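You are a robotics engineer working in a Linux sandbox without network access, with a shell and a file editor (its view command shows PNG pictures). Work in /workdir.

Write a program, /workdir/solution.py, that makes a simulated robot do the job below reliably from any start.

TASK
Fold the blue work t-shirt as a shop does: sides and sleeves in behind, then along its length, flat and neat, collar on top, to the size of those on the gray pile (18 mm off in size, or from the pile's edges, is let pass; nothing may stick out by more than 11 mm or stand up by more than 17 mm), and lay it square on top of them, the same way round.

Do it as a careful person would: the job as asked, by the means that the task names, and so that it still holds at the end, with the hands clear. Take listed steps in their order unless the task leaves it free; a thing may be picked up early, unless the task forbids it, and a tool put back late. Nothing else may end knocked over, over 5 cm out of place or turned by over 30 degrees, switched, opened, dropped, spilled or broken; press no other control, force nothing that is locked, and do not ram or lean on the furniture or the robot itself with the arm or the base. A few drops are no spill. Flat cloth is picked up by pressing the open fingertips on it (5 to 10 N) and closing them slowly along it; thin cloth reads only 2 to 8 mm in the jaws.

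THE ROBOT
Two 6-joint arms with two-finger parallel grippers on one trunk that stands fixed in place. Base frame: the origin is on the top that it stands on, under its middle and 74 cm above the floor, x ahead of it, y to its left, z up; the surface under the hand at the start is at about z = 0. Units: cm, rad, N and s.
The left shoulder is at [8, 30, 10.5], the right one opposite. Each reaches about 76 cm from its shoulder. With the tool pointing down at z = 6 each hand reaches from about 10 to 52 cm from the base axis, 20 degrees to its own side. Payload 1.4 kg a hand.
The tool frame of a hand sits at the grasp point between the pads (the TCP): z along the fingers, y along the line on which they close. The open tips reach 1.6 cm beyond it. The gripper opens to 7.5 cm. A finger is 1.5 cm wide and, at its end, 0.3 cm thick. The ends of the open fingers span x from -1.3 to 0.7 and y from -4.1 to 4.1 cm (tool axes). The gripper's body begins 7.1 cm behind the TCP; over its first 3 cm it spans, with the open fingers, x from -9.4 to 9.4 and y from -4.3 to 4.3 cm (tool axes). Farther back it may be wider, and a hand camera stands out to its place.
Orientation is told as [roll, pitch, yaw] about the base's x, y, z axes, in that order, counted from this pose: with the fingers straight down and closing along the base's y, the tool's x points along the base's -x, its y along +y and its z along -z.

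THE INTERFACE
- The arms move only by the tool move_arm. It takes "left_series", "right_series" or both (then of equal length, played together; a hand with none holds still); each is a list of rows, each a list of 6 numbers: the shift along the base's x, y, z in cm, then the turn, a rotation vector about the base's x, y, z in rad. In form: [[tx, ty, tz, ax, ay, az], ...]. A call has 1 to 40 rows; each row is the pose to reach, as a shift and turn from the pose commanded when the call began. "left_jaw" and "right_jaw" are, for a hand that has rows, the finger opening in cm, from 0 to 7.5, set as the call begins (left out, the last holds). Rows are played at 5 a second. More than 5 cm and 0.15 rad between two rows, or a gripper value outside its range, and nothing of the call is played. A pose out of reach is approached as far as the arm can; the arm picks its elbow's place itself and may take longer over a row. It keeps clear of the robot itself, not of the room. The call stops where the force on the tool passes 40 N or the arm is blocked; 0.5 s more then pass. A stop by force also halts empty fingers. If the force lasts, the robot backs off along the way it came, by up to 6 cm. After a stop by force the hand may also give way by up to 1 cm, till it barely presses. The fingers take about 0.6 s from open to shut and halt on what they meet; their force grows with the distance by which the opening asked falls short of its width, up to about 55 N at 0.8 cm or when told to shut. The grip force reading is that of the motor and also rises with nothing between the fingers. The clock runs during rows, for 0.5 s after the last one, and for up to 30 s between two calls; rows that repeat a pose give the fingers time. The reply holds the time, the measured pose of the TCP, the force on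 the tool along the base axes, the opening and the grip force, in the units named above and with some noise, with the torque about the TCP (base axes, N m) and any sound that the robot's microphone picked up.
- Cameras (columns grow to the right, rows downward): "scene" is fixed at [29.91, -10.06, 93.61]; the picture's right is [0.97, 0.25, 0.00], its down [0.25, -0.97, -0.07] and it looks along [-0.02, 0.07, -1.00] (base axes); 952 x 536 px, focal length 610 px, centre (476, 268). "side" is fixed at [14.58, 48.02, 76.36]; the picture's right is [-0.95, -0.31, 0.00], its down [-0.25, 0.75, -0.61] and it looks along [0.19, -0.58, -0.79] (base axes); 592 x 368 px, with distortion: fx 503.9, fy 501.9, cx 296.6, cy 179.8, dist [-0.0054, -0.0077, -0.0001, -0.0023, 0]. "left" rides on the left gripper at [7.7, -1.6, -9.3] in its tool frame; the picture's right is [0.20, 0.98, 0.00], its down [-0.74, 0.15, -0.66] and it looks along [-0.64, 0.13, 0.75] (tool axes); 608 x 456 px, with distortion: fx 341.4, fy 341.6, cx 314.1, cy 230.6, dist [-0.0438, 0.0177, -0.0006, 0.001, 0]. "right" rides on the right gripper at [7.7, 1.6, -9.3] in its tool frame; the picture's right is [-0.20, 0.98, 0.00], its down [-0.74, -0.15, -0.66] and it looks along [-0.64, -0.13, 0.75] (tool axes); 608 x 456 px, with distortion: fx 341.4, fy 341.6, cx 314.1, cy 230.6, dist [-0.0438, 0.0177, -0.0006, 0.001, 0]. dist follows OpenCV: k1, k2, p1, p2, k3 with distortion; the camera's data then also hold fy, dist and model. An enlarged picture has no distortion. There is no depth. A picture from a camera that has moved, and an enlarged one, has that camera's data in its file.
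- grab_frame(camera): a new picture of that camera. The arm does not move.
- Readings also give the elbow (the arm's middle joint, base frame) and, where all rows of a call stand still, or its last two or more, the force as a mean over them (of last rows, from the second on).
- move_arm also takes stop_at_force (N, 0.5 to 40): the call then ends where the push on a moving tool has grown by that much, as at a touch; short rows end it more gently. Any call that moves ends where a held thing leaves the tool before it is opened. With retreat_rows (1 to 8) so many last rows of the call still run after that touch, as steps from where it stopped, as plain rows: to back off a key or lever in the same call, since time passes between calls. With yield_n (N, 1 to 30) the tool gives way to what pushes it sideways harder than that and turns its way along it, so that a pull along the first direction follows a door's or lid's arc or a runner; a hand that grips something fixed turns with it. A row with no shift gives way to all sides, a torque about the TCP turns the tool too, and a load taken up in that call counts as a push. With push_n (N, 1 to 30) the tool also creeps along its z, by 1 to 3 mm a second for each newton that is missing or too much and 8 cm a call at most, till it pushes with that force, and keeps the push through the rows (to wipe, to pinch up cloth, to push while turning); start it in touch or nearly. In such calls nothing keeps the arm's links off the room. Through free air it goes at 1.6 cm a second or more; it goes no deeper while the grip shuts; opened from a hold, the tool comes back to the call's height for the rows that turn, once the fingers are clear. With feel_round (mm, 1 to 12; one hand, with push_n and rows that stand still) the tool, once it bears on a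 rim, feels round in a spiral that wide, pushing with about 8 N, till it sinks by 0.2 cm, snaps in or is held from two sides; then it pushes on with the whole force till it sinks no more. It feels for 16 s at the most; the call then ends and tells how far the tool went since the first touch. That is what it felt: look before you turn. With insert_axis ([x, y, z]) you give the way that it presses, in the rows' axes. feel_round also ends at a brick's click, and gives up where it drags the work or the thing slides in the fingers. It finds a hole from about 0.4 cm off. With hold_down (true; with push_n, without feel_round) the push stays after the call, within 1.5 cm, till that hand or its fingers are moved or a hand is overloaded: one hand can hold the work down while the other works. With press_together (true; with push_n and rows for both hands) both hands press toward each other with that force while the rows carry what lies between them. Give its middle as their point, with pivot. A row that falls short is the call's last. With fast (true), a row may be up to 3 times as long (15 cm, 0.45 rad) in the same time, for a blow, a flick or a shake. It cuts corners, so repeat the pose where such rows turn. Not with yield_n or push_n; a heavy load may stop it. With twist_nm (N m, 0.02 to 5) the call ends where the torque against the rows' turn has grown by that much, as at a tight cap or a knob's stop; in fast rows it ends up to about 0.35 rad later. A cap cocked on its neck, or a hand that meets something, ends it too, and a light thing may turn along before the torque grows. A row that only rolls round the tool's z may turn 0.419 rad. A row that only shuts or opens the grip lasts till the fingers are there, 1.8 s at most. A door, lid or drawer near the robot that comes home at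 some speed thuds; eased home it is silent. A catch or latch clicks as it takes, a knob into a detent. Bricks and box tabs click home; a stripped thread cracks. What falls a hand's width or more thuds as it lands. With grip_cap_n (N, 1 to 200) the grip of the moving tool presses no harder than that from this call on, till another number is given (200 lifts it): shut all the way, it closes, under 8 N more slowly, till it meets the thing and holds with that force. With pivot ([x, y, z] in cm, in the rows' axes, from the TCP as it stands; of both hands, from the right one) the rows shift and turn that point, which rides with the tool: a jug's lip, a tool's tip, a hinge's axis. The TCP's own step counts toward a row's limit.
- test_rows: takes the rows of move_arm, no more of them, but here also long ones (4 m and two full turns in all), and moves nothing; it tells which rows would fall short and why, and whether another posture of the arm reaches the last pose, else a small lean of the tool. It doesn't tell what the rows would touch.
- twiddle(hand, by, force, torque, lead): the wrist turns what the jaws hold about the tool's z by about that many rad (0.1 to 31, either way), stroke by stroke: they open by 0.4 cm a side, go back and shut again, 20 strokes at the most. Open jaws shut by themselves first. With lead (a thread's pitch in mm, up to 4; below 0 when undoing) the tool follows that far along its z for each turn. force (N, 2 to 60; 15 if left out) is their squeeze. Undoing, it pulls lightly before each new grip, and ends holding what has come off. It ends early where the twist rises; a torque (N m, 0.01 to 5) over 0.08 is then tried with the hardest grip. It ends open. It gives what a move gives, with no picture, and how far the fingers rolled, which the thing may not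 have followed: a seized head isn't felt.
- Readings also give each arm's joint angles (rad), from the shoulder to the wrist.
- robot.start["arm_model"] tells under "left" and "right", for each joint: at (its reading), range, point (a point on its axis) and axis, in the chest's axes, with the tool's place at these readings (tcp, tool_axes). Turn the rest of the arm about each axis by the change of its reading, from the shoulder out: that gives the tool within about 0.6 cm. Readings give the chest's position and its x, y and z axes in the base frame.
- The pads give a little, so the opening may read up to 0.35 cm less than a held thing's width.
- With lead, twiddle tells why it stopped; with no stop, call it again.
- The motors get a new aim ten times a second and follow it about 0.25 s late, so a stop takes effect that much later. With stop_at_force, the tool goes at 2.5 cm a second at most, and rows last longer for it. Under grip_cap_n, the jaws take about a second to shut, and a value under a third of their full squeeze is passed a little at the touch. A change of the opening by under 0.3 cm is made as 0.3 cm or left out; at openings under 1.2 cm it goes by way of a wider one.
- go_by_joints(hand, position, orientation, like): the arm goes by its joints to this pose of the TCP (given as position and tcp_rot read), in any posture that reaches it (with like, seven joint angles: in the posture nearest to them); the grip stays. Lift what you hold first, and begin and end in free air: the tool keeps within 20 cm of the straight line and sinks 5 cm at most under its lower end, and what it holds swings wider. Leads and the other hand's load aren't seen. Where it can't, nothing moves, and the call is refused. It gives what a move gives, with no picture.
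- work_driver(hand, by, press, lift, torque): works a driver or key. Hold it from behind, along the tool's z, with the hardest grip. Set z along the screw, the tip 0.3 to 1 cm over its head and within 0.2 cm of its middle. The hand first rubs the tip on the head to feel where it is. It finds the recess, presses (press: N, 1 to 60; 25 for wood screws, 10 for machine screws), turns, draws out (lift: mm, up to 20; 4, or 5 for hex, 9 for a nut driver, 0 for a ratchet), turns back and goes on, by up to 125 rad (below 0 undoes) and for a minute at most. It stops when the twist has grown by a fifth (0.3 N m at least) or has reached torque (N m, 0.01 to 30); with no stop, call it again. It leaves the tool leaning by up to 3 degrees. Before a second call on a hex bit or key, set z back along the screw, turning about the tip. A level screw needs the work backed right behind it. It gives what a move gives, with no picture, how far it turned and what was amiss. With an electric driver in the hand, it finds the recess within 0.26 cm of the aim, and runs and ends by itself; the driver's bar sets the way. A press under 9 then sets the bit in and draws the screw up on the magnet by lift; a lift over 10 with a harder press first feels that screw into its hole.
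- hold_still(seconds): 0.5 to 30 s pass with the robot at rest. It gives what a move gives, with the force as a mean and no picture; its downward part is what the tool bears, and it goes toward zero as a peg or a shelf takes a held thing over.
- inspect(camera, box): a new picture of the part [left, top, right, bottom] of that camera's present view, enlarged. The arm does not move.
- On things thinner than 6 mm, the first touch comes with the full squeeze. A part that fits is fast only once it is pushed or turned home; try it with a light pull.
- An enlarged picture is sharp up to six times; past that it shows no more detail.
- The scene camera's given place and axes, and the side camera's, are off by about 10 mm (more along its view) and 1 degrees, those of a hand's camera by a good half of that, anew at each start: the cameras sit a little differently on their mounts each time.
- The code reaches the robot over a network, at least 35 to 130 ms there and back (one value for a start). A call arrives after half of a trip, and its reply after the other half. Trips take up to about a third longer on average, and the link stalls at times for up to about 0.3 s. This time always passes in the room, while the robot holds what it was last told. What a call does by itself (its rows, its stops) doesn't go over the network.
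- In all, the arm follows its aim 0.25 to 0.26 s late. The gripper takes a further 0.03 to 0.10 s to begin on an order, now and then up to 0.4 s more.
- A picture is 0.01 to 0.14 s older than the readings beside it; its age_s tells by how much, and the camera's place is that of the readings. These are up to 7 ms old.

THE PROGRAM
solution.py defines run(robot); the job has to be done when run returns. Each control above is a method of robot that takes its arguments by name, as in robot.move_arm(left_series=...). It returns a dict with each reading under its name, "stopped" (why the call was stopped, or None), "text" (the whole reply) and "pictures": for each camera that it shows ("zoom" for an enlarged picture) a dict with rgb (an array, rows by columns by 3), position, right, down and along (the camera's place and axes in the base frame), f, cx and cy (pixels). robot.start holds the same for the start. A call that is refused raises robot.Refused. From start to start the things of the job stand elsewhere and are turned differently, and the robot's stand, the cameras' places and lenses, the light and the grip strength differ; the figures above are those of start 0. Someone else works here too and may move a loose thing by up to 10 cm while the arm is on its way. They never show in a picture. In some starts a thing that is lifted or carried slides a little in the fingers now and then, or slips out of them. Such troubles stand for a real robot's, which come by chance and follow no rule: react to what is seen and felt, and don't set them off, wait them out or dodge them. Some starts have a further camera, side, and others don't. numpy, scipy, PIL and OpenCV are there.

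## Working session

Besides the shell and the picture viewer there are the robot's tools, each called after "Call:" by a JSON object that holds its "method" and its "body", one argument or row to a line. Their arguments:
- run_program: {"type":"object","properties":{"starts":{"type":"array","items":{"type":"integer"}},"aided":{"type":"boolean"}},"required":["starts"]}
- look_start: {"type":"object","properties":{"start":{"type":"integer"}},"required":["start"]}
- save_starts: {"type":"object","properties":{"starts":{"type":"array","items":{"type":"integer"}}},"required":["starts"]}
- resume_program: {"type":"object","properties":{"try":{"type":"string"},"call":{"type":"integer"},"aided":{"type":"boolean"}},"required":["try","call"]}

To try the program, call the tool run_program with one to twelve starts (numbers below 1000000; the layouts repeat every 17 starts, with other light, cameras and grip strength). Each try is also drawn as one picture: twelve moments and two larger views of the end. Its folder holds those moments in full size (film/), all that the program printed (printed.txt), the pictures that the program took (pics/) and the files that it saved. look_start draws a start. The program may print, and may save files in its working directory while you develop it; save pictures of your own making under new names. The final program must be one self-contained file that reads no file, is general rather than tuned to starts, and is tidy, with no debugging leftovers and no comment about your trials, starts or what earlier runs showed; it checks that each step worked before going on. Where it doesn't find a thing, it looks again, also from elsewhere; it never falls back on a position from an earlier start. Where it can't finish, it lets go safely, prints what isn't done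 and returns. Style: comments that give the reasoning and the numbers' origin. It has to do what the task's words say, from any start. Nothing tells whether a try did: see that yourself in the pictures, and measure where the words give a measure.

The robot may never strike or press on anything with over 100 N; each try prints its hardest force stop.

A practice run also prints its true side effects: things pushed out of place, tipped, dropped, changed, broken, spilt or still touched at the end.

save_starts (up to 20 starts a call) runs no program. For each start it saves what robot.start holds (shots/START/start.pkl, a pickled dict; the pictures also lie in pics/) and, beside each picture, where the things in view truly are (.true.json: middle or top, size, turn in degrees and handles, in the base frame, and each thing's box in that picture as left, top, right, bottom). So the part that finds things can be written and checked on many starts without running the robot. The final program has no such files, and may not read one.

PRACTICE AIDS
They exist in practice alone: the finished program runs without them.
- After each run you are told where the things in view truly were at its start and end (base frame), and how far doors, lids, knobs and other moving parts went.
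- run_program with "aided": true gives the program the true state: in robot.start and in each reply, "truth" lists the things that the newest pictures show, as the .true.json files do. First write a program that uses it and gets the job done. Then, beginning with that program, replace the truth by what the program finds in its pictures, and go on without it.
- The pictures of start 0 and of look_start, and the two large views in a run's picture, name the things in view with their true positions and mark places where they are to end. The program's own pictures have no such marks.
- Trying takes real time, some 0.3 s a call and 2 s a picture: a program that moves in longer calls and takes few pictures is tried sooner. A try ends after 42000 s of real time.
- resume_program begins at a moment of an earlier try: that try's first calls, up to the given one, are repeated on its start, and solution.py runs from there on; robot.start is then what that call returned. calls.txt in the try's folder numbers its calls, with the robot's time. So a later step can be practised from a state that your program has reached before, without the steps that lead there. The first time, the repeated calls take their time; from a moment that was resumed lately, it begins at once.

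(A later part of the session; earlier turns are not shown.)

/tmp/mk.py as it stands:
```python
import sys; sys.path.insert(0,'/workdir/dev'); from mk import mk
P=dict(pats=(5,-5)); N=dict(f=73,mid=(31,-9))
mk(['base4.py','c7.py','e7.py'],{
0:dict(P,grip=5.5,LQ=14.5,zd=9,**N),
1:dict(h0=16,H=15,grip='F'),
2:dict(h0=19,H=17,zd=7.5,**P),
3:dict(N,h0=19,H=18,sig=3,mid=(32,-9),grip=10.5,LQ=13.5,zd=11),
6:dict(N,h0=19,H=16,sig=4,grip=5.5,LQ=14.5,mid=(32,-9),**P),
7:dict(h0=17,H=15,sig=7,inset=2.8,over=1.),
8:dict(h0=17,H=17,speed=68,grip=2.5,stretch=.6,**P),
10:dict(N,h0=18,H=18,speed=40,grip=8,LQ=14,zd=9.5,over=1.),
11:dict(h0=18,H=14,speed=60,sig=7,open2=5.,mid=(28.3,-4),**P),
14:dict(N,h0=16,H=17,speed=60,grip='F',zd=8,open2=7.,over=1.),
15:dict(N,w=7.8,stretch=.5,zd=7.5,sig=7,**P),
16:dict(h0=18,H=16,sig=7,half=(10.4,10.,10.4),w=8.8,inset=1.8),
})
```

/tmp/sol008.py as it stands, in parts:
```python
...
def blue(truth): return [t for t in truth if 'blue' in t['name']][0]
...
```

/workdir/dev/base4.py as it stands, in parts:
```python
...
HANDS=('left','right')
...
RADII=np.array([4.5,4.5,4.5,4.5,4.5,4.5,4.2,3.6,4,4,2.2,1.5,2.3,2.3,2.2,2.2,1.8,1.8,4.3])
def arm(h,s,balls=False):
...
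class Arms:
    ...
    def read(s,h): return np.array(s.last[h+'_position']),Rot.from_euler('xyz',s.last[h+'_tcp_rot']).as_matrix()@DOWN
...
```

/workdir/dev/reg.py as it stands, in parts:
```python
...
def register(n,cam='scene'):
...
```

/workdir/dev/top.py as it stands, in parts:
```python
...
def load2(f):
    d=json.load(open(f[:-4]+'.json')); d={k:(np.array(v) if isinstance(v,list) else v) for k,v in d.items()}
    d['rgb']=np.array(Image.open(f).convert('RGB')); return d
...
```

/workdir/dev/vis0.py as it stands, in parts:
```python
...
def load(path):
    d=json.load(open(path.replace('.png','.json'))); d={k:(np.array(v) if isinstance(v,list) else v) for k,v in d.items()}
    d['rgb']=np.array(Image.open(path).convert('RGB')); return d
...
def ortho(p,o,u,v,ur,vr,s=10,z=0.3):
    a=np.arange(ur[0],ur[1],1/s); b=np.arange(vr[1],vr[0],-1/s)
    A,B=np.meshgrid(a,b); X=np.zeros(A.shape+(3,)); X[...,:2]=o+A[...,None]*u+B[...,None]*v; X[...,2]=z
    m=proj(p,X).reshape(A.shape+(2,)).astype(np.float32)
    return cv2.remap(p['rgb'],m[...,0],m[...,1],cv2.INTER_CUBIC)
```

```bash
cd /workdir; ls runs/008_start1 runs/008_start1/film; cat dev/mont.py dev/top.py dev/vis0.py dev/stops.py dev/p2.py dev/p1.py dev/fake.py dev/reg.py dev/mk.py
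```

```text
runs/008_start1:
a0_left.jpg
a0_left.json
a0_right.jpg
a0_right.json
a1_left.jpg
a1_left.json
a1_right.jpg
a1_right.json
a2_scene.jpg
a2_scene.json
a3_scene.jpg
a3_scene.json
a9_scene.jpg
a9_scene.json
a9_side.jpg
a9_side.json
b0_left.jpg
b0_left.json
b0_right.jpg
b0_right.json
b1_left.jpg
b1_left.json
b1_right.jpg
b1_right.json
b2_scene.jpg
b2_scene.json
b3_scene.jpg
b3_scene.json
b4_scene.jpg
b4_scene.json
b9_scene.jpg
b9_scene.json
b9_side.jpg
b9_side.json
c0_left.jpg
c0_left.json
c0_right.jpg
c0_right.json
c1_left.jpg
c1_left.json
c1_right.jpg
c1_right.json
c2_left.jpg
c2_left.json
c2_right.jpg
c2_right.json
c2_scene.jpg
c2_scene.json
c2_side.jpg
c2_side.json
c3_left.jpg
c3_left.json
c3_right.jpg
c3_right.json
c3_scene.jpg
c3_scene.json
c3_side.jpg
c3_side.json
c4_left.jpg
c4_left.json
c4_right.jpg
c4_right.json
c4_scene.jpg
c4_scene.json
c4_side.jpg
c4_side.json
c9_left.jpg
c9_left.json
c9_scene.jpg
c9_scene.json
c9_side.jpg
c9_side.json
calls.txt
d0_left.jpg
d0_left.json
d1_left.jpg
d1_left.json
d2_left.jpg
d2_left.json
d2_right.jpg
d2_right.json
d2_scene.jpg
d2_scene.json
d2_side.jpg
d2_side.json
d3_left.jpg
d3_left.json
d3_right.jpg
d3_right.json
d3_scene.jpg
d3_scene.json
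d3_side.jpg
d3_side.json
d4_left.jpg
d4_left.json
d4_right.jpg
d4_right.json
d4_scene.jpg
d4_scene.json
d4_side.jpg
d4_side.json
d5_left.jpg
d5_left.json
d5_right.jpg
d5_right.json
d5_scene.jpg
d5_scene.json
d5_side.jpg
d5_side.json
d6_left.jpg
d6_left.json
d6_right.jpg
d6_right.json
d6_scene.jpg
d6_scene.json
d6_side.jpg
d6_side.json
d7_left.jpg
d7_left.json
d7_right.jpg
d7_right.json
d7_scene.jpg
d7_scene.json
d7_side.jpg
d7_side.json
e0_left.jpg
e0_left.json
e0_right.jpg
e0_right.json
e0_scene.jpg
e0_scene.json
e0_side.jpg
e0_side.json
e1_left.jpg
e1_left.json
e1_right.jpg
e1_right.json
e1_scene.jpg
e1_scene.json
e1_side.jpg
e1_side.json
f0_left.jpg
f0_left.json
f0_scene.jpg
f0_scene.json
f0_side.jpg
f0_side.json
f0a_left.jpg
f0a_left.json
film
film.png
log.txt
p_left.jpg
p_left.json
p_right.jpg
p_right.json
p_scene.jpg
p_scene.json
p_side.jpg
p_side.json
pics
printed.txt
solution.py
v_left.jpg
v_left.json
v_right.jpg
v_right.json
w_left.jpg
w_left.json
w_right.jpg
w_right.json
w_scene.jpg
w_scene.json

runs/008_start1/film:
00_0s.png
01_15s.png
02_27s.png
03_38s.png
04_46s.png
05_62s.png
06_65s.png
07_78s.png
08_90s.png
09_97s.png
10_114s.png
11_122s.png
import sys,glob
from PIL import Image, ImageDraw
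# usage: mont.py out cols width files...
out,cols,w=sys.argv[1],int(sys.argv[2]),int(sys.argv[3]); fs=sys.argv[4:]
ims=[Image.open(f).convert('RGB') for f in fs]
ims=[i.resize((w,int(i.height*w/i.width)),Image.LANCZOS) for i in ims]
rows=[ims[i:i+cols] for i in range(0,len(ims),cols)]
M=Image.new('RGB',(w*cols,sum(max(i.height for i in r) for r in rows)));y=0;k=0
for r in rows:
    for j,i in enumerate(r):
        ImageDraw.Draw(i).text((3,3),'/'.join(fs[k].split('/')[-2:])[4:-4],fill=(255,0,0));k+=1
        M.paste(i,(j*w,y))
    y+=max(i.height for i in r)
M.save(out)
# top.py out cols scale x0 x1 y0 y1 z files... : rectified views (up = +x, left = +y)
import sys; sys.path.insert(0,'/workdir/dev')
from vis0 import *
def load2(f):
    d=json.load(open(f[:-4]+'.json')); d={k:(np.array(v) if isinstance(v,list) else v) for k,v in d.items()}
    d['rgb']=np.array(Image.open(f).convert('RGB')); return d
if __name__=='__main__':
    out,cols,s=sys.argv[1],int(sys.argv[2]),float(sys.argv[3]); x0,x1,y0,y1,z=map(float,sys.argv[4:9]); ims=[]
    for f in sys.argv[9:]:
        im=ortho(load2(f),np.zeros(2),np.array([0,-1.]),np.array([1.,0]),(-y1,-y0),(x0,x1),s=s,z=z)
        cv2.putText(im,'/'.join(f.split('/')[-2:])[4:-10],(3,14),0,.5,(255,0,0),1); ims.append(im)
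    while len(ims)%cols: ims.append(0*ims[0])
    Image.fromarray(np.vstack([np.hstack(ims[i:i+cols]) for i in range(0,len(ims),cols)])).save(out)
import numpy as np, cv2, json, pickle
from PIL import Image
from scipy.spatial.transform import Rotation as Rot
def load(path):
    d=json.load(open(path.replace('.png','.json'))); d={k:(np.array(v) if isinstance(v,list) else v) for k,v in d.items()}
    d['rgb']=np.array(Image.open(path).convert('RGB')); return d
def KR(p):
    K=np.array([[p['f'],0,p['cx']],[0,p.get('fy',p['f']),p['cy']],[0,0,1.]])
    R=Rot.from_matrix(np.array([p['right'],p['down'],p['along']]).T).as_matrix()
    return K,np.array(p.get('dist',np.zeros(5)),float),R,np.array(p['position'],float)
def proj(p,X):
    K,D,R,c=KR(p); Y=(np.asarray(X,float).reshape(-1,3)-c)@R
    x,y=Y[:,0]/Y[:,2],Y[:,1]/Y[:,2]; r=x*x+y*y; k=1+D[0]*r+D[1]*r*r
    xd=x*k+2*D[2]*x*y+D[3]*(r+2*x*x); yd=y*k+D[2]*(r+2*y*y)+2*D[3]*x*y
    o=np.c_[K[0,0]*xd+K[0,2],K[1,1]*yd+K[1,2]]; o[Y[:,2]<=0.1]=-1e4
    return o
def ortho(p,o,u,v,ur,vr,s=10,z=0.3):
    a=np.arange(ur[0],ur[1],1/s); b=np.arange(vr[1],vr[0],-1/s)
    A,B=np.meshgrid(a,b); X=np.zeros(A.shape+(3,)); X[...,:2]=o+A[...,None]*u+B[...,None]*v; X[...,2]=z
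    m=proj(p,X).reshape(A.shape+(2,)).astype(np.float32)
    return cv2.remap(p['rgb'],m[...,0],m[...,1],cv2.INTER_CUBIC)
import re,sys
exec(open('/workdir/dev/base4.py').read())
def calls(f):
    out=[]; cur={}
    for l in open(f):
        m=re.match(r'\[(\d+)\] (.*?) ?t=([\d.]+)',l)
        if m: out.append(dict(n=int(m[1]),tag=m[2],t=float(m[3]),S=dict(cur),E={},bad=False,text='',w={}))
        elif l.startswith(('     left','     right')):
            g=[np.array(x.replace(',',' ').split(),float) for x in re.findall(r'\[([^\]]*)\]',l)]; h=l.split()[0]
            cur[h]=out[-1]['S'][h]=np.r_[g[0],rad(g[1])]; out[-1]['E'][h]=g[2]; out[-1]['w'][h]=float(l.split(' w ')[1].split()[0])
        elif 'resync' in l: out[-1]['bad']=True
        elif 'TEXT' in l: out[-1]['text']+=l.strip()
    return out
if __name__=='__main__':
  for n in sys.argv[2:]:
    C=calls(f'/workdir/runs/{sys.argv[1]}_start{n}/log.txt'); k=0
    for a,c in zip(C,C[1:]):
        if (c['bad'] or c['text']) and k<4 and not (a['bad'] and c['tag'][:2]!='c '):
            k+=1; (m1,B1),(m2,B2)=[arm(h,c['S'][h],True) for h in HANDS]; D=np.linalg.norm(B1[:,None]-B2,axis=-1)-RADII-RADII[:,None]
            print(n,c['tag'],*[f"{h[0]} {c['S'][h][:3].round()}{np.degrees(c['S'][h][3:]).round()} e{np.linalg.norm(c['E'].get(h,0)):.0f}" for h in HANDS],'m %.2f %.2f gap %.1f'%(m1,m2,D.min()),divmod(int(D.argmin()),len(D)),c['text'][-150:-45])
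def test(A,hs,rows):
    a={}
    for j,h in enumerate(hs):
        p0,R0=A.sent[h]; p,R=command(h,np.array(rows)[:,j]); a[h+'_series']=np.c_[p-p0,Rot.from_matrix(R@R0.T).as_rotvec()].round(5).tolist()
    t=time.time()
    try: o=A.r.test_rows(**a)
    except A.r.Refused as e: return str(e)
    return {k:v for k,v in o.items() if k not in('pictures',)},round(time.time()-t,1)
def st(*x): return np.r_[x[:3],rad(x[3:])]
import re
def run(robot):
    A=Arms(robot); g=np.random.default_rng(int(robot.start['pictures']['scene']['position'][0]*1000)); out=[]; t0=time.time(); U=g.uniform
    home=np.array([st(32,45,12,10,0,0),st(32,-45,12,-10,0,0)]); A.travel(dict(zip(HANDS,home)),z=12,jaw={h:(0 if U()<.6 else 6) for h in HANDS})
    while time.time()-t0<420:
        kind=g.choice(['w','s','body'],p=[.45,.35,.2]); t=np.linspace(0,1,30)
        for _ in range(300):
            if kind=='body':
                i=g.integers(2); h=HANDS[i]; az=U(-1.4,1.4); to=BASE[h] if U()<.75 else np.array([U(3,12),U(0,25)*(2*i-1)]); p=to+np.outer(27-21*t,unit(az if to is BASE[h] else 0))
                S=np.tile(home,(30,1,1)); S[:,i]=np.c_[p,np.tile([U(1,18),heading(p[20]-BASE[h])+U(-1.8,1.8),U(-.6,.6),U(-.35,.35)],(30,1))]
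                M=arm(h,S[:,i],2)
                if arm(h,S[0,i],True)[0]>.1 and M[:6,:16].min()>.02: break
            else:
                sg=g.choice([1,-1]); f=rad(U(85,115) if sg>0 else U(60,90)); c=np.array([U(22,40),U(-28,26)]); z=U(2,17); w=15-10*t if kind=='w' else np.full(30,U(8,10))
                c=c+np.outer(0*t,[1,1]) if kind=='w' else np.array([U(26,36),-3])+np.outer(g.choice([-1,1])*(2+28*t),unit(f))
                S=np.stack([np.c_[c+k*sg*np.outer(w,unit(f-np.pi/2)),np.tile([z,f-np.pi/2+U(-.2,.2),k*U(-1,.5),U(-.35,.35)-.1*k*sg],(30,1))] for k in (1,-1)],1)
                (m1,B1),(m2,B2)=[arm(h,S[:,i],True) for i,h in enumerate(HANDS)]; G=gap(B1,B2); k=max(np.argmax(G<-1) if G.min()<-1 else 29,5)
                if G[0]>3 and G.min()<2 and np.minimum(m1,m2)[:k].min()>.02: break
        else: continue
        o=test(A,HANDS,S)
        if isinstance(o,str): continue
        out.append((kind,S,o[0]['text'],o[1],A.last['left_gripper_width']))
    pickle.dump(out,open('probe.pkl','wb'))
def test(A,hs,rows):
    a={}
    for j,h in enumerate(hs):
        p0,R0=A.sent[h]; p,R=command(h,np.array(rows)[:,j]); a[h+'_series']=np.c_[p-p0,Rot.from_matrix(R@R0.T).as_rotvec()].round(5).tolist()
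    t=time.time()
    try: o=A.r.test_rows(**a)
    except A.r.Refused as e: return str(e)
    return {k:v for k,v in o.items() if k not in('pictures',)},round(time.time()-t,1)
def st(*x): return np.r_[x[:3],rad(x[3:])]
def run(robot):
    A=Arms(robot)
    log(test(A,['right'],np.linspace(st(32,-28,5,96,-30,0),st(14,-24,5,96,-30,0),19)[:,None]))
    L=np.linspace([st(37,-5,14,4,-25,-8),st(20,-6,14,4,1,5)],[st(35,21,12,4,-18,-9),st(18,20,12,4,7,6)],27)
    log(test(A,HANDS,L))
    A.travel(dict(zip(HANDS,L[0])),z=12,jaw={h:0 for h in HANDS}); log(A.last['text'])
    A.follow(list(HANDS),L[::2]); log(A.last['text']); A.snap('a','scene','side')
    log(test(A,HANDS,L[-8:]))
    A.go({'right':[st(22,-5,14,4,0,0)]}); log(A.last['text'])
    A.travel({'right':st(30,-26,6,96,-30,0)}); A.go({'right':[st(14,-24,6,96,-30,0)]},step=1); log(A.last['text']); A.snap('b','scene','side')
# dry run of solution.py against a perfect arm with a made-up cloth state: catches crashes, long rows and reach trouble
import sys,pickle,json,os,copy,numpy as np,importlib.util
from scipy.spatial.transform import Rotation as Rot
class Fake:
    class Refused(Exception): pass
    def __init__(s,n):
        s.start=pickle.load(open(f'/workdir/shots/{n}/start.pkl','rb')); s.start['truth']=json.load(open(f'/workdir/shots/{n}/pics/000_scene.true.json'))['things']+json.load(open(f'/workdir/shots/{n}/pics/000_left.true.json'))['things']; s.o=copy.deepcopy(s.start); s.rel=-1
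    def move_arm(s,**a):
        o=s.o; n=0; was=o['left_gripper_width']
        for h in ('left','right'):
            if h+'_series' in a:
                r=np.vstack([np.zeros(6),a[h+'_series']]); n=len(r)-1; assert n<=40
                k=3 if a.get('fast') else 1
                assert np.linalg.norm(np.diff(r[:,:3],axis=0),axis=1).max()<5*k
                Q=Rot.from_rotvec(r[:,3:]); assert (Q[1:]*Q[:-1].inv()).magnitude().max()<.15*k
                o[h+'_position']=list(np.array(o[h+'_position'])+r[-1,:3]); o[h+'_tcp_rot']=list((Q[-1]*Rot.from_euler('xyz',o[h+'_tcp_rot'])).as_euler('xyz'))
                if h+'_jaw' in a: o[h+'_gripper_width']=max(a[h+'_jaw'],.35)
        t=o['truth'][0]; l,r=np.array(o['left_position']),np.array(o['right_position'])
        def put(c,f):
            F=np.array([[np.cos(f),np.sin(f),0],[-np.sin(f),np.cos(f),0]]); s.pk=(c,f); t['corners']=[(c+q@F).tolist() for q in np.array([[11,10],[11,-10],[-10,-12],[-10,12]])]; t['neck']=(c-11*F[0]).tolist()
        if was<.5 and o['left_gripper_width']>1 and s.rel==2:
            s.rel=3; f=(np.arctan2(*(l-r)[1::-1])+np.pi/2)%np.pi; put((l+r)/2-11*np.array([np.cos(f),np.sin(f),0]),f)
        elif s.rel==3 and was<.5 and o['left_gripper_width']>1: s.rel=4
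        elif s.rel==3 and was<.5 and 'left_series' in a: # trailer
            R=np.vstack([np.zeros(6),a['left_series']])[:,:3]; G=(l-R[-1]+R)@[1,1j,0]; c,f=s.pk; gb=(G[0]-c@[1,1j,0])/np.exp(1j*f)
            for d in np.diff(G): f+=(d/np.exp(1j*f)/gb*abs(gb)).imag/17
            z=G[-1]-gb*np.exp(1j*f); put(np.array([z.real,z.imag,1]),f)
        if was<.5 and o['left_gripper_width']>1 and s.rel<0: s.rel=0
        elif was<.5 and o['left_gripper_width']>1 and s.rel<2:
            s.rel+=1; t=o['truth'][0]
            l,r=np.array(o['left_position']),np.array(o['right_position']); v=(r-l)/np.linalg.norm(r-l); u=np.array([-v[1],v[0],0])
            sg=np.sign((r-np.array(t['neck']))@u); hem=l-2*v-sg*9.5*u
            t['own_corners']=[(hem+x*u+y*v).tolist() for x,y in((18.23,0),(-18.23,0),(-27.5,38.65),(27.5,38.65))]; t['neck']=(hem+48.2*v).tolist(); t['corners']=t['own_corners']
        o['t']+=n*.2+.6; return dict(o)
    def grab_frame(s,camera): s.o['t']+=.13; return dict(s.o,pictures={camera:None})
for n in sys.argv[1:]:
    os.makedirs(f'/tmp/f{n}',exist_ok=True); os.chdir(f'/tmp/f{n}'); open('log.txt','w')
    sp=importlib.util.spec_from_file_location('sol','/workdir/solution.py'); m=importlib.util.module_from_spec(sp); sp.loader.exec_module(m)
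    import time; t=time.process_time(); f=Fake(n); m.run(f); print(n,'t',round(f.o['t']),'cpu',round(time.process_time()-t,1),*['\n    '+l.strip() for l in open('log.txt') if '!!' in l or l.startswith(('STATE 0','flip'))])
import sys,glob; sys.path.insert(0,'/workdir/dev')
from vis0 import *
from top import load2
exec(open('/workdir/dev/base3.py').read())
def truth0(n): return sum([json.load(open(f))['things'] for f in glob.glob(f'/workdir/shots/{n}/pics/000_*.true.json')],[])
def register(n,cam='scene'):
    p=load(f'/workdir/shots/{n}/pics/000_{cam}.png'); hem,u,v=shirt_frame(truth0(n)); D=rays(p,edges(p['rgb'])); c0=p['position']
    def res(x):
        c=c0+x[:3]; d=Rot.from_rotvec(x[3:]).apply(D); t=(.3-c[2])/d[:,2]; P=c[:2]+d[:,:2]*t[:,None]-hem
        return sdist(np.c_[P@u,P@v])*600/t
    x,r=solve(res,np.array([1,1,2,.015,.015,.015]))
    def fix(q):
        q=dict(q); q['position']=c0+x[:3]
        for k in('right','down','along'): q[k]=Rot.from_rotvec(x[3:]).apply(p[k])
        return q
    return fix
def bluem(rgb):
    f=cv2.GaussianBlur(rgb.astype(np.float32),(0,0),1.0); return (f[...,2]-f[...,0])/(f.sum(2)+30)>.1
def yellow(rgb):
    f=cv2.GaussianBlur(rgb.astype(np.float32),(0,0),1.0); return (f[...,1]-f[...,2])/(f.sum(2)+30)>.17
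import sys,pickle,json,os
def mk(files,var):
    V={}
    for s,d in var.items():
        k=round(float(json.load(open(f'/workdir/shots/{s}/pics/000_scene.json'))['position'][0]),1); assert k not in V; V[k]=d
    open('/workdir/solution.py','w').write(''.join(open('/workdir/dev/'+f).read() for f in files)+f'VAR={V!r}\n')
    print(list(var))
```

```bash
cd /workdir; python3 dev/mont.py /tmp/m.png 4 480 runs/008_start{1,7,8,16}/e0_left.jpg runs/008_start{1,7,8,16}/e1_left.jpg runs/008_start{1,7,8,16}/e0_right.jpg
```

```text
(no output)
```

View /tmp/m.png

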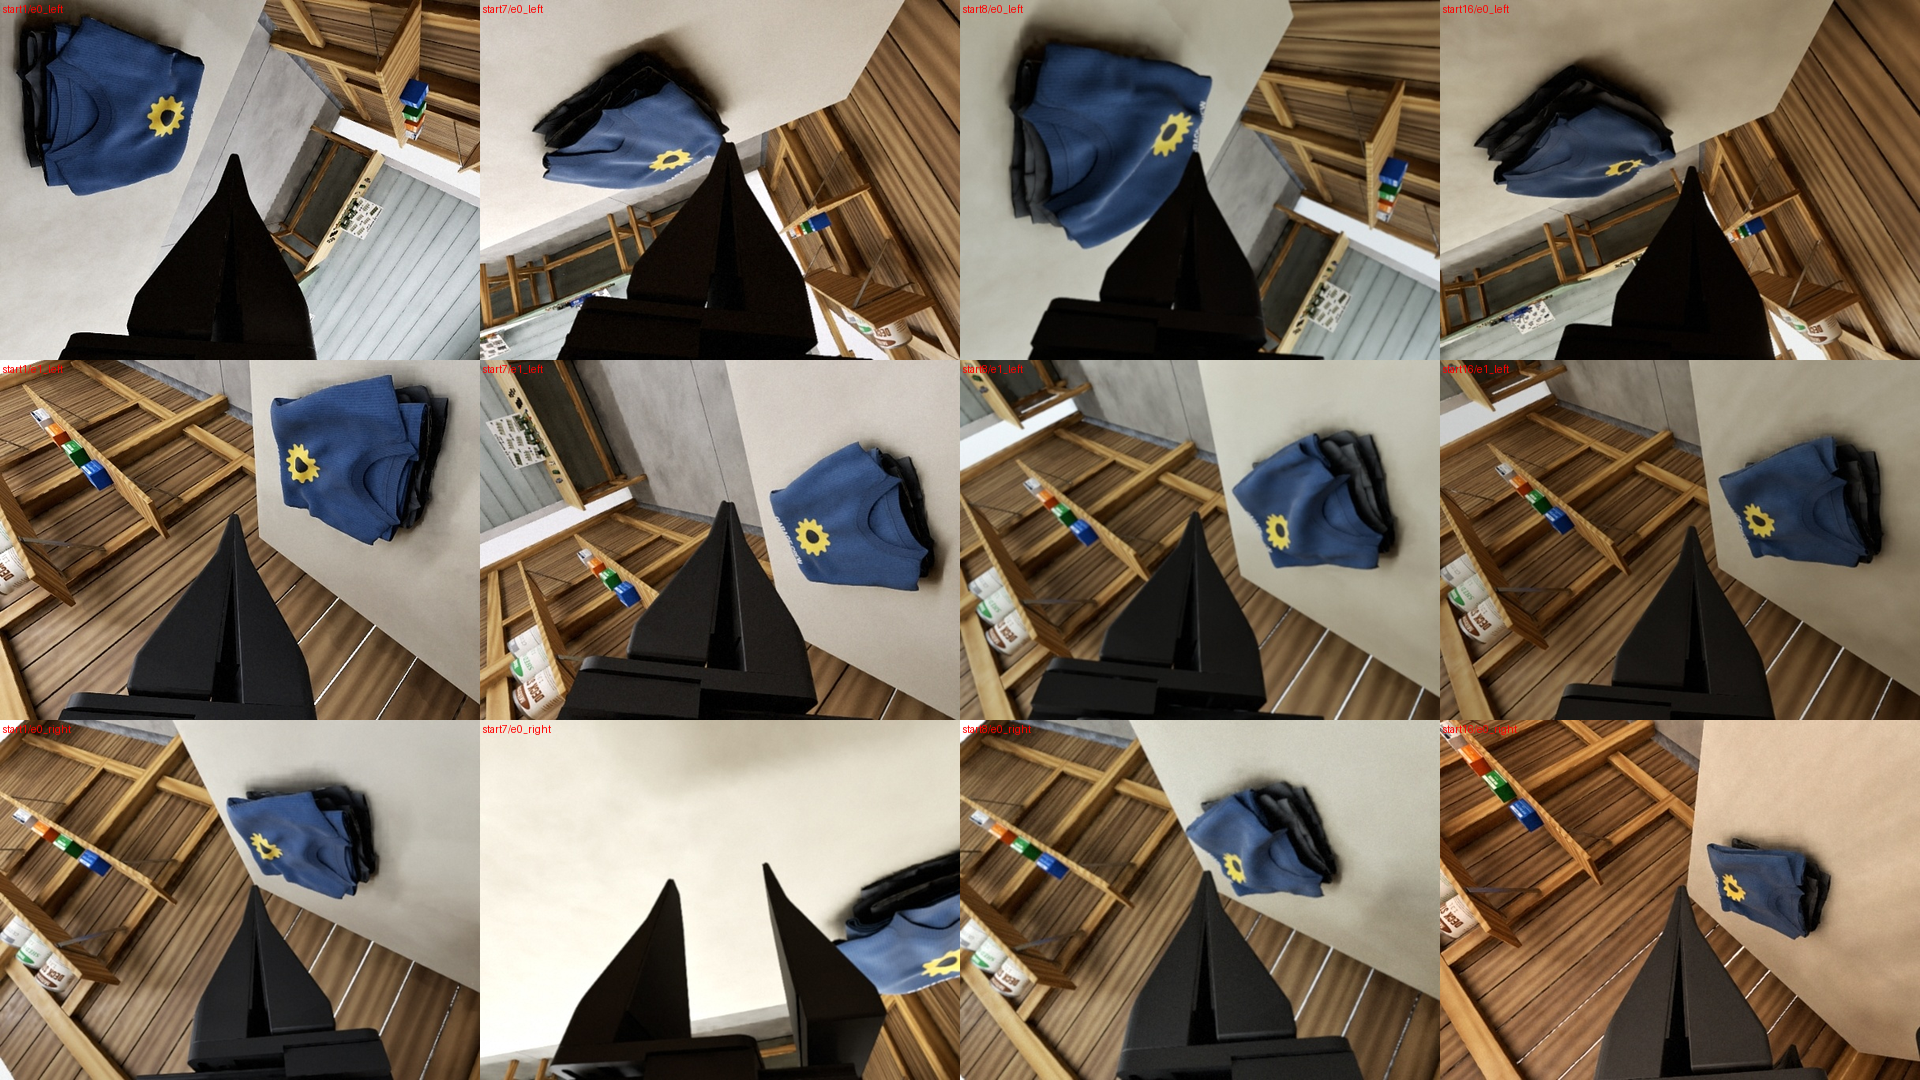

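View /workdir/runs/008_start1/film.png

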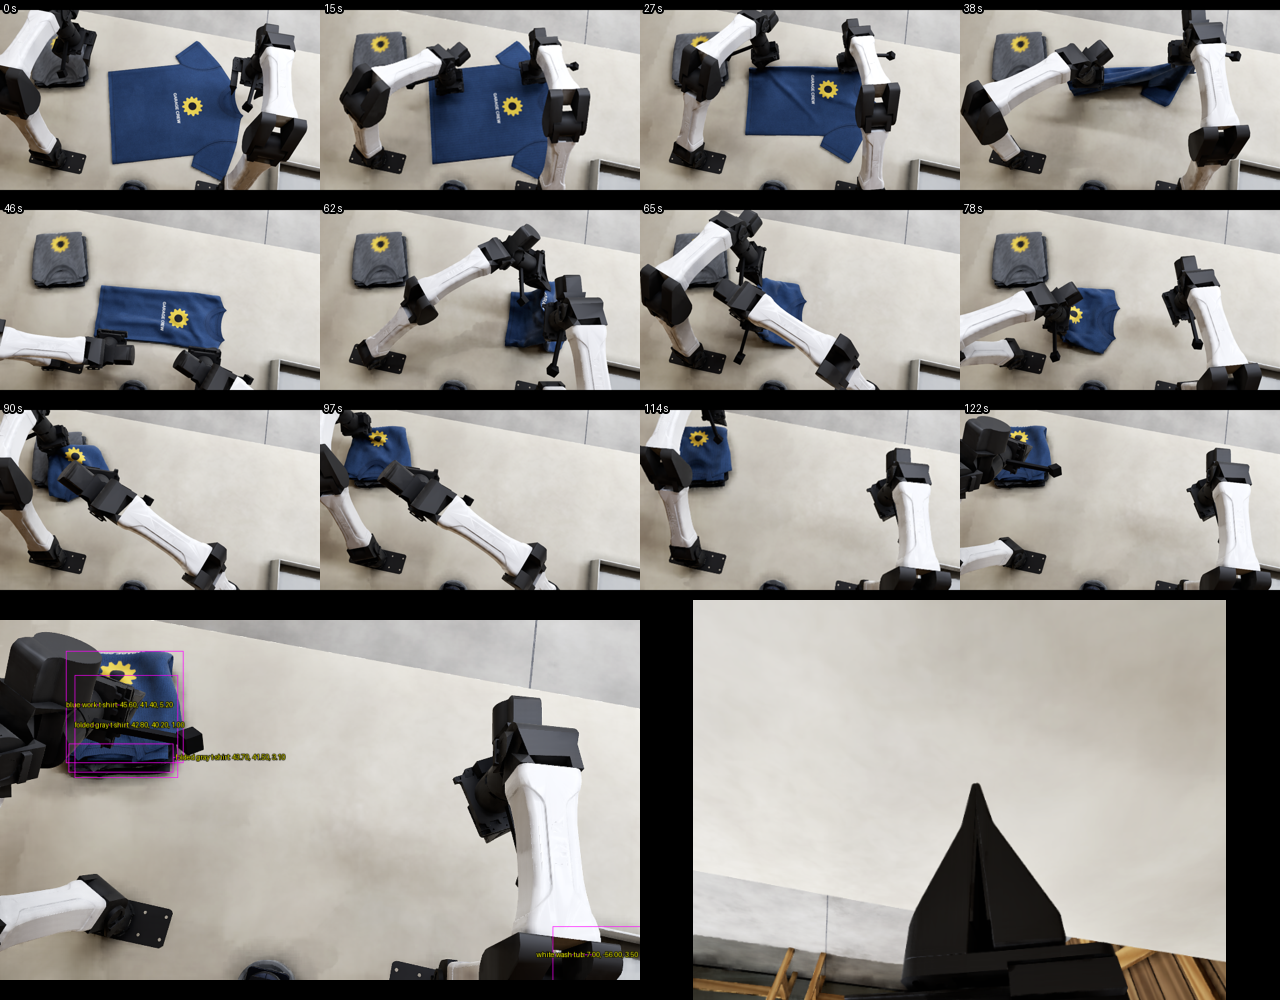

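```bash
cd /workdir; cat > /tmp/pr.py <<'E'
import re,glob,collections
exec(open('/workdir/dev/base4.py').read())
D=sum([pickle.load(open(f,'rb')) for f in sorted(glob.glob('/workdir/runs/010_*/probe.pkl'))],[])
C=collections.Counter()
for k,S,t,sec,w in D:
    C[(k,re.sub(r'(row )?[\d.]+(, )?','',t)[:230])]+=1
for k,v in C.most_common(30): print(v,k)
print(collections.Counter(round(d[4]) for d in D))
for d in D[:8]: print(d[0],d[2])
E
python3 /tmp/pr.py
```

```text
602 (np.str_('w'), 'every row is in reach')
111 (np.str_('s'), 'left hand would fall short:  (: the arm would meet the other arm; short by  cm and  rad; no clear posture reaches the last pose from here)')
104 (np.str_('s'), 'every row is in reach')
95 (np.str_('body'), "left hand would fall short:  (: the arm would meet the robot's body; short by  cm and  rad; no clear posture reaches the last pose from here)")
93 (np.str_('body'), "right hand would fall short:  (: the arm would meet the robot's body; short by  cm and  rad; no clear posture reaches the last pose from here)")
54 (np.str_('s'), 'right hand would fall short:  (: the arm would meet the other arm; short by  cm and  rad; no clear posture reaches the last pose from here; it does with the tool turned by [] rad about the base axes)')
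45 (np.str_('s'), 'left hand would fall short:  (: the arm would meet the other arm; short by  cm and  rad; no clear posture reaches the last pose from here; it does with the tool turned by [--] rad about the base axes)')
33 (np.str_('body'), 'left hand would fall short:  (: joint  at its end ( is at the shoulder); short by  cm and  rad; no clear posture reaches the last pose from here)')
31 (np.str_('body'), 'right hand would fall short:  (: joint  at its end ( is at the shoulder); short by  cm and  rad; no clear posture reaches the last pose from here)')
28 (np.str_('s'), "left hand would fall short:  (: the arm would meet the robot's body; short by  cm and  rad; no clear posture reaches the last pose from here)")
28 (np.str_('w'), "right hand would fall short:  (: the arm would meet the robot's body; short by  cm and  rad; another posture of the arm reaches the last pose)")
27 (np.str_('w'), "left hand would fall short:  (: the arm would meet the robot's body; short by  cm and  rad; another posture of the arm reaches the last pose)")
19 (np.str_('body'), 'every row is in reach')
17 (np.str_('s'), 'left hand would fall short:  (: the arm would meet the other arm; short by  cm and  rad; no clear posture reaches the last pose from here)\nright hand would fall short:  (: joint  at its end ( is at the shoulder); short by  cm and ')
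15 (np.str_('w'), 'left hand would fall short:  (: the arm would meet the other arm; short by  cm and  rad; another posture of the arm reaches the last pose)')
15 (np.str_('s'), 'left hand would fall short:  (: the arm would meet the other arm; short by  cm and  rad; no clear posture reaches the last pose from here)\nright hand would fall short:  (: the arm would meet the other arm; short by  cm and  rad; a')
15 (np.str_('s'), 'right hand would fall short:  (: the arm would meet the other arm; short by  cm and  rad; another posture of the arm reaches the last pose)')
13 (np.str_('s'), 'left hand would fall short:  (: joint  at its end ( is at the shoulder); short by  cm and  rad; no clear posture reaches the last pose from here)')
11 (np.str_('s'), 'left hand would fall short:  (: the arm would meet the other arm; short by  cm and  rad; no clear posture reaches the last pose from here; it does with the tool turned by [---] rad about the base axes)')
10 (np.str_('s'), 'left hand would fall short:  (: joint  at its end ( is at the shoulder); short by  cm and  rad; no clear posture reaches the last pose from here; it does with the tool turned by [--] rad about the base axes)\nright hand would fall ')
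8 (np.str_('s'), 'left hand would fall short:  (: the arm would meet the other arm; short by  cm and  rad; another posture of the arm reaches the last pose)')
8 (np.str_('w'), 'right hand would fall short:  (: the arm would meet the other arm; short by  cm and  rad; another posture of the arm reaches the last pose)')
8 (np.str_('s'), 'left hand would fall short:  (: joint  at its end ( is at the shoulder); short by  cm and  rad; no clear posture reaches the last pose from here)\nright hand would fall short:  (: joint  at its end ( is at the shoulder); short by  ')
7 (np.str_('s'), 'right hand would fall short:  (: the arm would meet the other arm; short by  cm and  rad; no clear posture reaches the last pose from here)')
7 (np.str_('s'), 'left hand would fall short:  (: joint  at its end ( is at the shoulder); short by  cm and  rad; no clear posture reaches the last pose from here; it does with the tool turned by [-] rad about the base axes)\nright hand would fall s')
7 (np.str_('s'), 'right hand would fall short:  (: joint  at its end ( is at the shoulder); short by  cm and  rad; no clear posture reaches the last pose from here; it does with the tool turned by [] rad about the base axes)')
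4 (np.str_('body'), 'left hand would fall short:  (: joint  at its end ( is at the shoulder); short by  cm and  rad; no clear posture reaches the last pose from here; it does with the tool turned by [---] rad about the base axes)')
4 (np.str_('body'), "right hand would fall short:  (: the arm would meet the robot's body; short by  cm and  rad; no clear posture reaches the last pose from here; it does with the tool turned by [-] rad about the base axes)")
4 (np.str_('s'), 'right hand would fall short:  (: the arm would meet the other arm; short by  cm and  rad; no clear posture reaches the last pose from here; it does with the tool turned by [-] rad about the base axes)')
4 (np.str_('s'), "left hand would fall short:  (: the arm can't take that pose from this posture; short by  cm and  rad; no clear posture reaches the last pose from here)")
Counter({6: 1139, 0: 345})
w every row is in reach
body right hand would fall short: row 29, 30 (row 29: the arm would meet the robot's body; short by 0.7 cm and 0.0 rad; no clear posture reaches the last pose from here)
w every row is in reach
w every row is in reach
s left hand would fall short: row 27, 28, 29, 30 (row 27: the arm would meet the other arm; short by 0.9 cm and 0.0 rad; no clear posture reaches the last pose from here; it does with the tool turned by [-0.244, -0.017, -0.087] rad about the base axes)
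w every row is in reach
body right hand would fall short: row 29, 30 (row 29: joint 4 at its end (1 is at the shoulder); short by 0.8 cm and 0.0 rad; no clear posture reaches the last pose from here; it does with the tool turned by [0.017, -0.524, -0.052] rad about the base axes)
w every row is in reach
```

```bash
cd /workdir; cat > /tmp/pr.py <<'E'
import re,glob,collections
exec(open('/workdir/dev/base4.py').read())
D=sum([pickle.load(open(f,'rb')) for f in sorted(glob.glob('/workdir/runs/010_*/probe.pkl'))],[])
R=[]
for k,S,t,sec,w in D:
    f=sorted((int(m[2]),m[1],m[3],float(m[4])) for m in re.finditer(r'(left|right) hand[^(]*\(row (\d+): (.*?); short by ([\d.]+)',t))
    R.append((str(k),S,f[0] if f else None,w))
if __name__=='__main__':
  print(collections.Counter((k,f and f[2][:34],f and f[0]==1) for k,S,f,w in R))
  ok=[];bad=[]
  for k,S,f,w in R:
    if k=='body': continue
    B=[arm(h,S[:,i],True)[1] for i,h in enumerate(HANDS)]; G=np.linalg.norm(B[0][:,:,None]-B[1][:,None],axis=-1)-RADII-RADII[:,None]
    if f is None: j=G.min((1,2)).argmin(); ok.append((G[j].min(),divmod(int(G[j].argmin()),19)))
    elif 'other' in f[2] and f[0]>1: j=f[0]-1; bad.append((G[j].min(),divmod(int(G[j].argmin()),19),k,S[j],f))
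  print('ok',np.percentile([o[0] for o in ok],[0,5,25,50,75,95]))
  print('bad',np.percentile([o[0] for o in bad],[0,5,25,50,75,95,100]),len(bad))
  for b in bad[:30]: print('%.1f'%b[0],b[1],b[2],b[3][0,:3].round(),np.degrees(b[3][0,3:]).round(),b[3][1,:3].round(),np.degrees(b[3][1,3:]).round(),b[4][1],b[4][3])
E
python3 /tmp/pr.py
```

```text
Counter({('w', None, None): 602, ('s', 'the arm would meet the other arm', False): 303, ('body', "the arm would meet the robot's bod", False): 199, ('s', None, None): 104, ('body', 'joint 4 at its end (1 is at the sh', False): 71, ('w', "the arm would meet the robot's bod", True): 55, ('s', 'joint 4 at its end (1 is at the sh', False): 36, ('s', "the arm would meet the robot's bod", False): 34, ('w', 'the arm would meet the other arm', False): 25, ('body', None, None): 19, ('w', 'joint 4 at its end (1 is at the sh', False): 12, ('s', "the arm can't take that pose from ", False): 11, ('w', 'joint 4 at its end (1 is at the sh', True): 5, ('w', "the arm can't take that pose from ", False): 4, ('body', 'joint 1, 4 at its end (1 is at the', False): 1, ('body', 'joint 6 at its end (1 is at the sh', False): 1, ('w', "the arm would meet the robot's bod", False): 1, ('body', 'the arm would meet the other arm', False): 1})
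ok [-8.18 -4.81 -1.96 -0.01  1.07  1.76]
bad [-4.49 -2.85 -2.05 -1.16  0.39  2.72  4.45] 328
-2.0 (18, 0) s [ 16. -29.   9.] [-11. -32.  24.] [ 33. -31.   9.] [ 4. 14. -6.] left 0.9
-0.2 (18, 0) s [ 10. -25.   9.] [-25. -24.  17.] [ 28. -33.   9.] [-28.  26. -12.] left 0.4
-1.5 (18, 0) s [ 17. -29.   3.] [  4. -26.  -1.] [ 33. -31.   3.] [ -4.  30. -22.] left 0.6
-1.1 (0, 18) s [40. 11.  6.] [  7. -25.  -8.] [20. 10.  6.] [ 5. -9. 20.] right 0.6
-2.2 (0, 18) s [36. 18.  7.] [-10. -56.  -6.] [20. 19.  7.] [-10.   6.  15.] right 0.7
-1.7 (0, 18) s [35. 27.  3.] [ 14. -42. -23.] [16. 20.  3.] [30.  1. 16.] right 0.6
0.4 (18, 1) s [ 12. -28.  17.] [-10. -32.  17.] [ 28. -34.  17.] [-15.  39.   9.] left 0.4
-0.5 (18, 0) s [ 17. -32.  11.] [  4. -35.  11.] [ 33. -34.  11.] [-3. 25.  3.] left 0.8
1.1 (18, 0) s [ 10. -26.   7.] [-25. -27.  12.] [ 25. -33.   7.] [-23.  49. -11.] left 1.0
-1.7 (7, 10) w [16.  8.  4.] [-14.  12. -14.] [35.  1.  4.] [-26.  12.   3.] left 0.3
2.3 (18, 0) s [ 11. -27.   3.] [ -9. -25.   3.] [ 30. -34.   3.] [-9. 32.  9.] left 0.6
2.2 (18, 0) s [ 10. -26.  11.] [-20. -35.  23.] [ 26. -33.  11.] [-27.  30.  -7.] left 0.8
-2.7 (18, 6) w [ 15. -14.  13.] [-17. -31. -10.] [ 32. -16.  13.] [-10.   7.  12.] left 0.3
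-2.0 (18, 0) s [ 24. -12.   2.] [-18.  20.  23.] [ 41. -15.   2.] [ -3.  53. -13.] left 0.8
-0.8 (0, 18) s [39.  9.  3.] [ 10. -37. -22.] [22.  9.  3.] [  8. -11.  15.] right 0.6
-0.4 (18, 0) s [ 16. -16.   2.] [-22.   7.  20.] [ 35. -20.   2.] [ -8.  45. -13.] left 0.4
1.4 (18, 0) s [ 11. -27.   7.] [-13. -35.   9.] [ 28. -31.   7.] [-9. 14. -8.] left 0.6
-1.6 (0, 18) s [33. 22.  3.] [  0. -39. -16.] [17. 20.  3.] [4. 7. 6.] right 0.5
-2.6 (18, 0) s [ 13. -26.   5.] [-24. -17.  14.] [ 32. -31.   5.] [ -9.  34. -18.] left 0.8
-1.9 (18, 0) s [  9. -20.  10.] [-27.  -8.  14.] [ 23. -28.  10.] [-30.  34. -21.] left 0.5
-0.8 (18, 0) s [ 13. -21.   3.] [-10. -12.  18.] [ 31. -26.   3.] [ -2.  14. -24.] left 0.6
-1.4 (18, 0) s [ 14. -23.   3.] [ -2. -14.  13.] [ 32. -27.   3.] [-20.  16. -25.] left 0.4
-0.8 (0, 18) s [34. 28.  2.] [ 18. -14. -18.] [15. 23.  2.] [ 6. 15. 21.] right 0.5
-0.5 (18, 0) s [ 14. -29.   5.] [-19. -35.  23.] [ 31. -32.   5.] [-10.   5. -10.] left 0.5
-1.9 (18, 0) s [ 12. -26.   4.] [-15. -22.  12.] [ 30. -32.   4.] [-17.  -2.  -9.] left 0.7
-1.9 (18, 0) s [ 18. -18.   3.] [-14.   2.  14.] [ 36. -23.   3.] [-17.  44. -19.] left 0.4
-2.0 (0, 18) s [36. 26.  5.] [  0. -53.  12.] [17. 23.  5.] [ 8. 10. 25.] right 0.5
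-1.8 (0, 18) s [36. 23.  5.] [  5. -41.  -8.] [17. 18.  5.] [24. -6. 25.] right 0.4
-1.5 (18, 10) w [16. 12.  7.] [-6. -3. -8.] [37.  5.  7.] [-13.  19.  -8.] left 0.3
1.0 (0, 18) s [25. 26.  2.] [ 17. -47. -24.] [ 7. 19.  2.] [30.  8. -3.] right 0.8
```

```bash
cd /workdir; cat > dev/top2.py <<'E'
# top2.py out cols scale hx hy z files... : registered scene views centred on the blue shirt (up = +x, left = +y)
import sys,re; sys.path.insert(0,'/workdir/dev')
from reg import *
if __name__=='__main__':
    out,cols,s=sys.argv[1],int(sys.argv[2]),float(sys.argv[3]); hx,hy,z=map(float,sys.argv[4:7]); ims=[]; F={}
    for f in sys.argv[7:]:
        n=re.search(r'start(\d+)',f)[1]; cam=f[:-4].split('_')[-1]
        if (n,cam) not in F: F[n,cam]=register(n,cam)
        p=F[n,cam](load2(f)); t=blue(list(p['truth'])); c=np.array(t['centre'][:2])
        im=ortho(p,c,np.array([0,-1.]),np.array([1.,0]),(-hy,hy),(-hx,hx),s=s,z=z); im=(255*(im/255.)**.7).astype(np.uint8)
        for q in t['corners']+[t['neck']]: cv2.circle(im,(int((hy-(q[1]-c[1]))*s),int((hx-(q[0]-c[0]))*s)),2,(255,0,0),-1)
        cv2.putText(im,'/'.join(f.split('/')[-2:])[9:-10]+' '+str(t['size']),(3,14),0,.45,(255,0,0),1); ims.append(im)
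    while len(ims)%cols: ims.append(0*ims[0])
    Image.fromarray(np.vstack([np.hstack(ims[i:i+cols]) for i in range(0,len(ims),cols)])).save(out)
E
python3 dev/top2.py /tmp/a.png 4 8 16 29 1 runs/008_start{1,7,8,16,11,2,3,10}/b9_scene.jpg; python3 dev/top2.py /tmp/b.png 4 11 19 21 2 runs/008_start{1,7,8,16,11,6,3,10}/c9_scene.jpg; grep -h "TRUTH \(b9\|c9\|e0\)" runs/008_start1/log.txt
```

```text
  TRUTH b9 45 {"centre": [29.3, -4.4, 0.7], "corners": [[41.7, -23.4, 1.0], [36.3, 22.2, 1.3], [15.2, 18.4, 0.4], [20.5, -25.3, 0.6]], "top_z": 2.3, "own_corners": [[30.5, 21.7, 0.2], [21.4, 20.1, 0.1], [33.5, -18.8, 1.0], [26.5, -16.8, 0.1]], "lies_open": 0.54, "neck": [31.0, -25.8, 0.2]}
  TRUTH c9 73 {"centre": [27.6, 8.2, 1.3], "corners": [[41.1, 0.6, 1.7], [36.3, 19.5, 2.0], [15.4, 16.8, 1.0], [17.3, -3.4, 0.6]], "top_z": 4.0, "own_corners": [[31.5, 3.3, 0.1], [23.7, 2.8, 0.1], [29.8, 2.4, 2.0], [28.7, 2.2, 1.7]], "lies_open": 0.29, "neck": [29.3, -3.1, 0.2]}
  TRUTH e0 118 {"centre": [45.5, 41.4, 5.2], "corners": [[57.8, 34.0, 4.1], [52.5, 54.3, 5.3], [31.9, 49.3, 4.9], [36.0, 28.2, 4.7]], "top_z": 7.3, "own_corners": [[33.9, 34.6, 4.9], [33.1, 44.3, 5.1], [41.2, 38.8, 5.6], [40.2, 40.0, 5.0]], "lies_open": 0.3, "neck": [34.7, 39.3, 4.8]}Traceback (most recent call last):
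  File "/workdir/dev/top2.py", line 12, in <module>
    cv2.putText(im,'/'.join(f.split('/')[-2:])[9:-10]+' '+str(t['size']),(3,14),0,.45,(255,0,0),1); ims.append(im)
                                                              ~^^^^^^^^
KeyError: 'size'
Traceback (most recent call last):
  File "/workdir/dev/top2.py", line 12, in <module>
    cv2.putText(im,'/'.join(f.split('/')[-2:])[9:-10]+' '+str(t['size']),(3,14),0,.45,(255,0,0),1); ims.append(im)
                                                              ~^^^^^^^^
KeyError: 'size'
```

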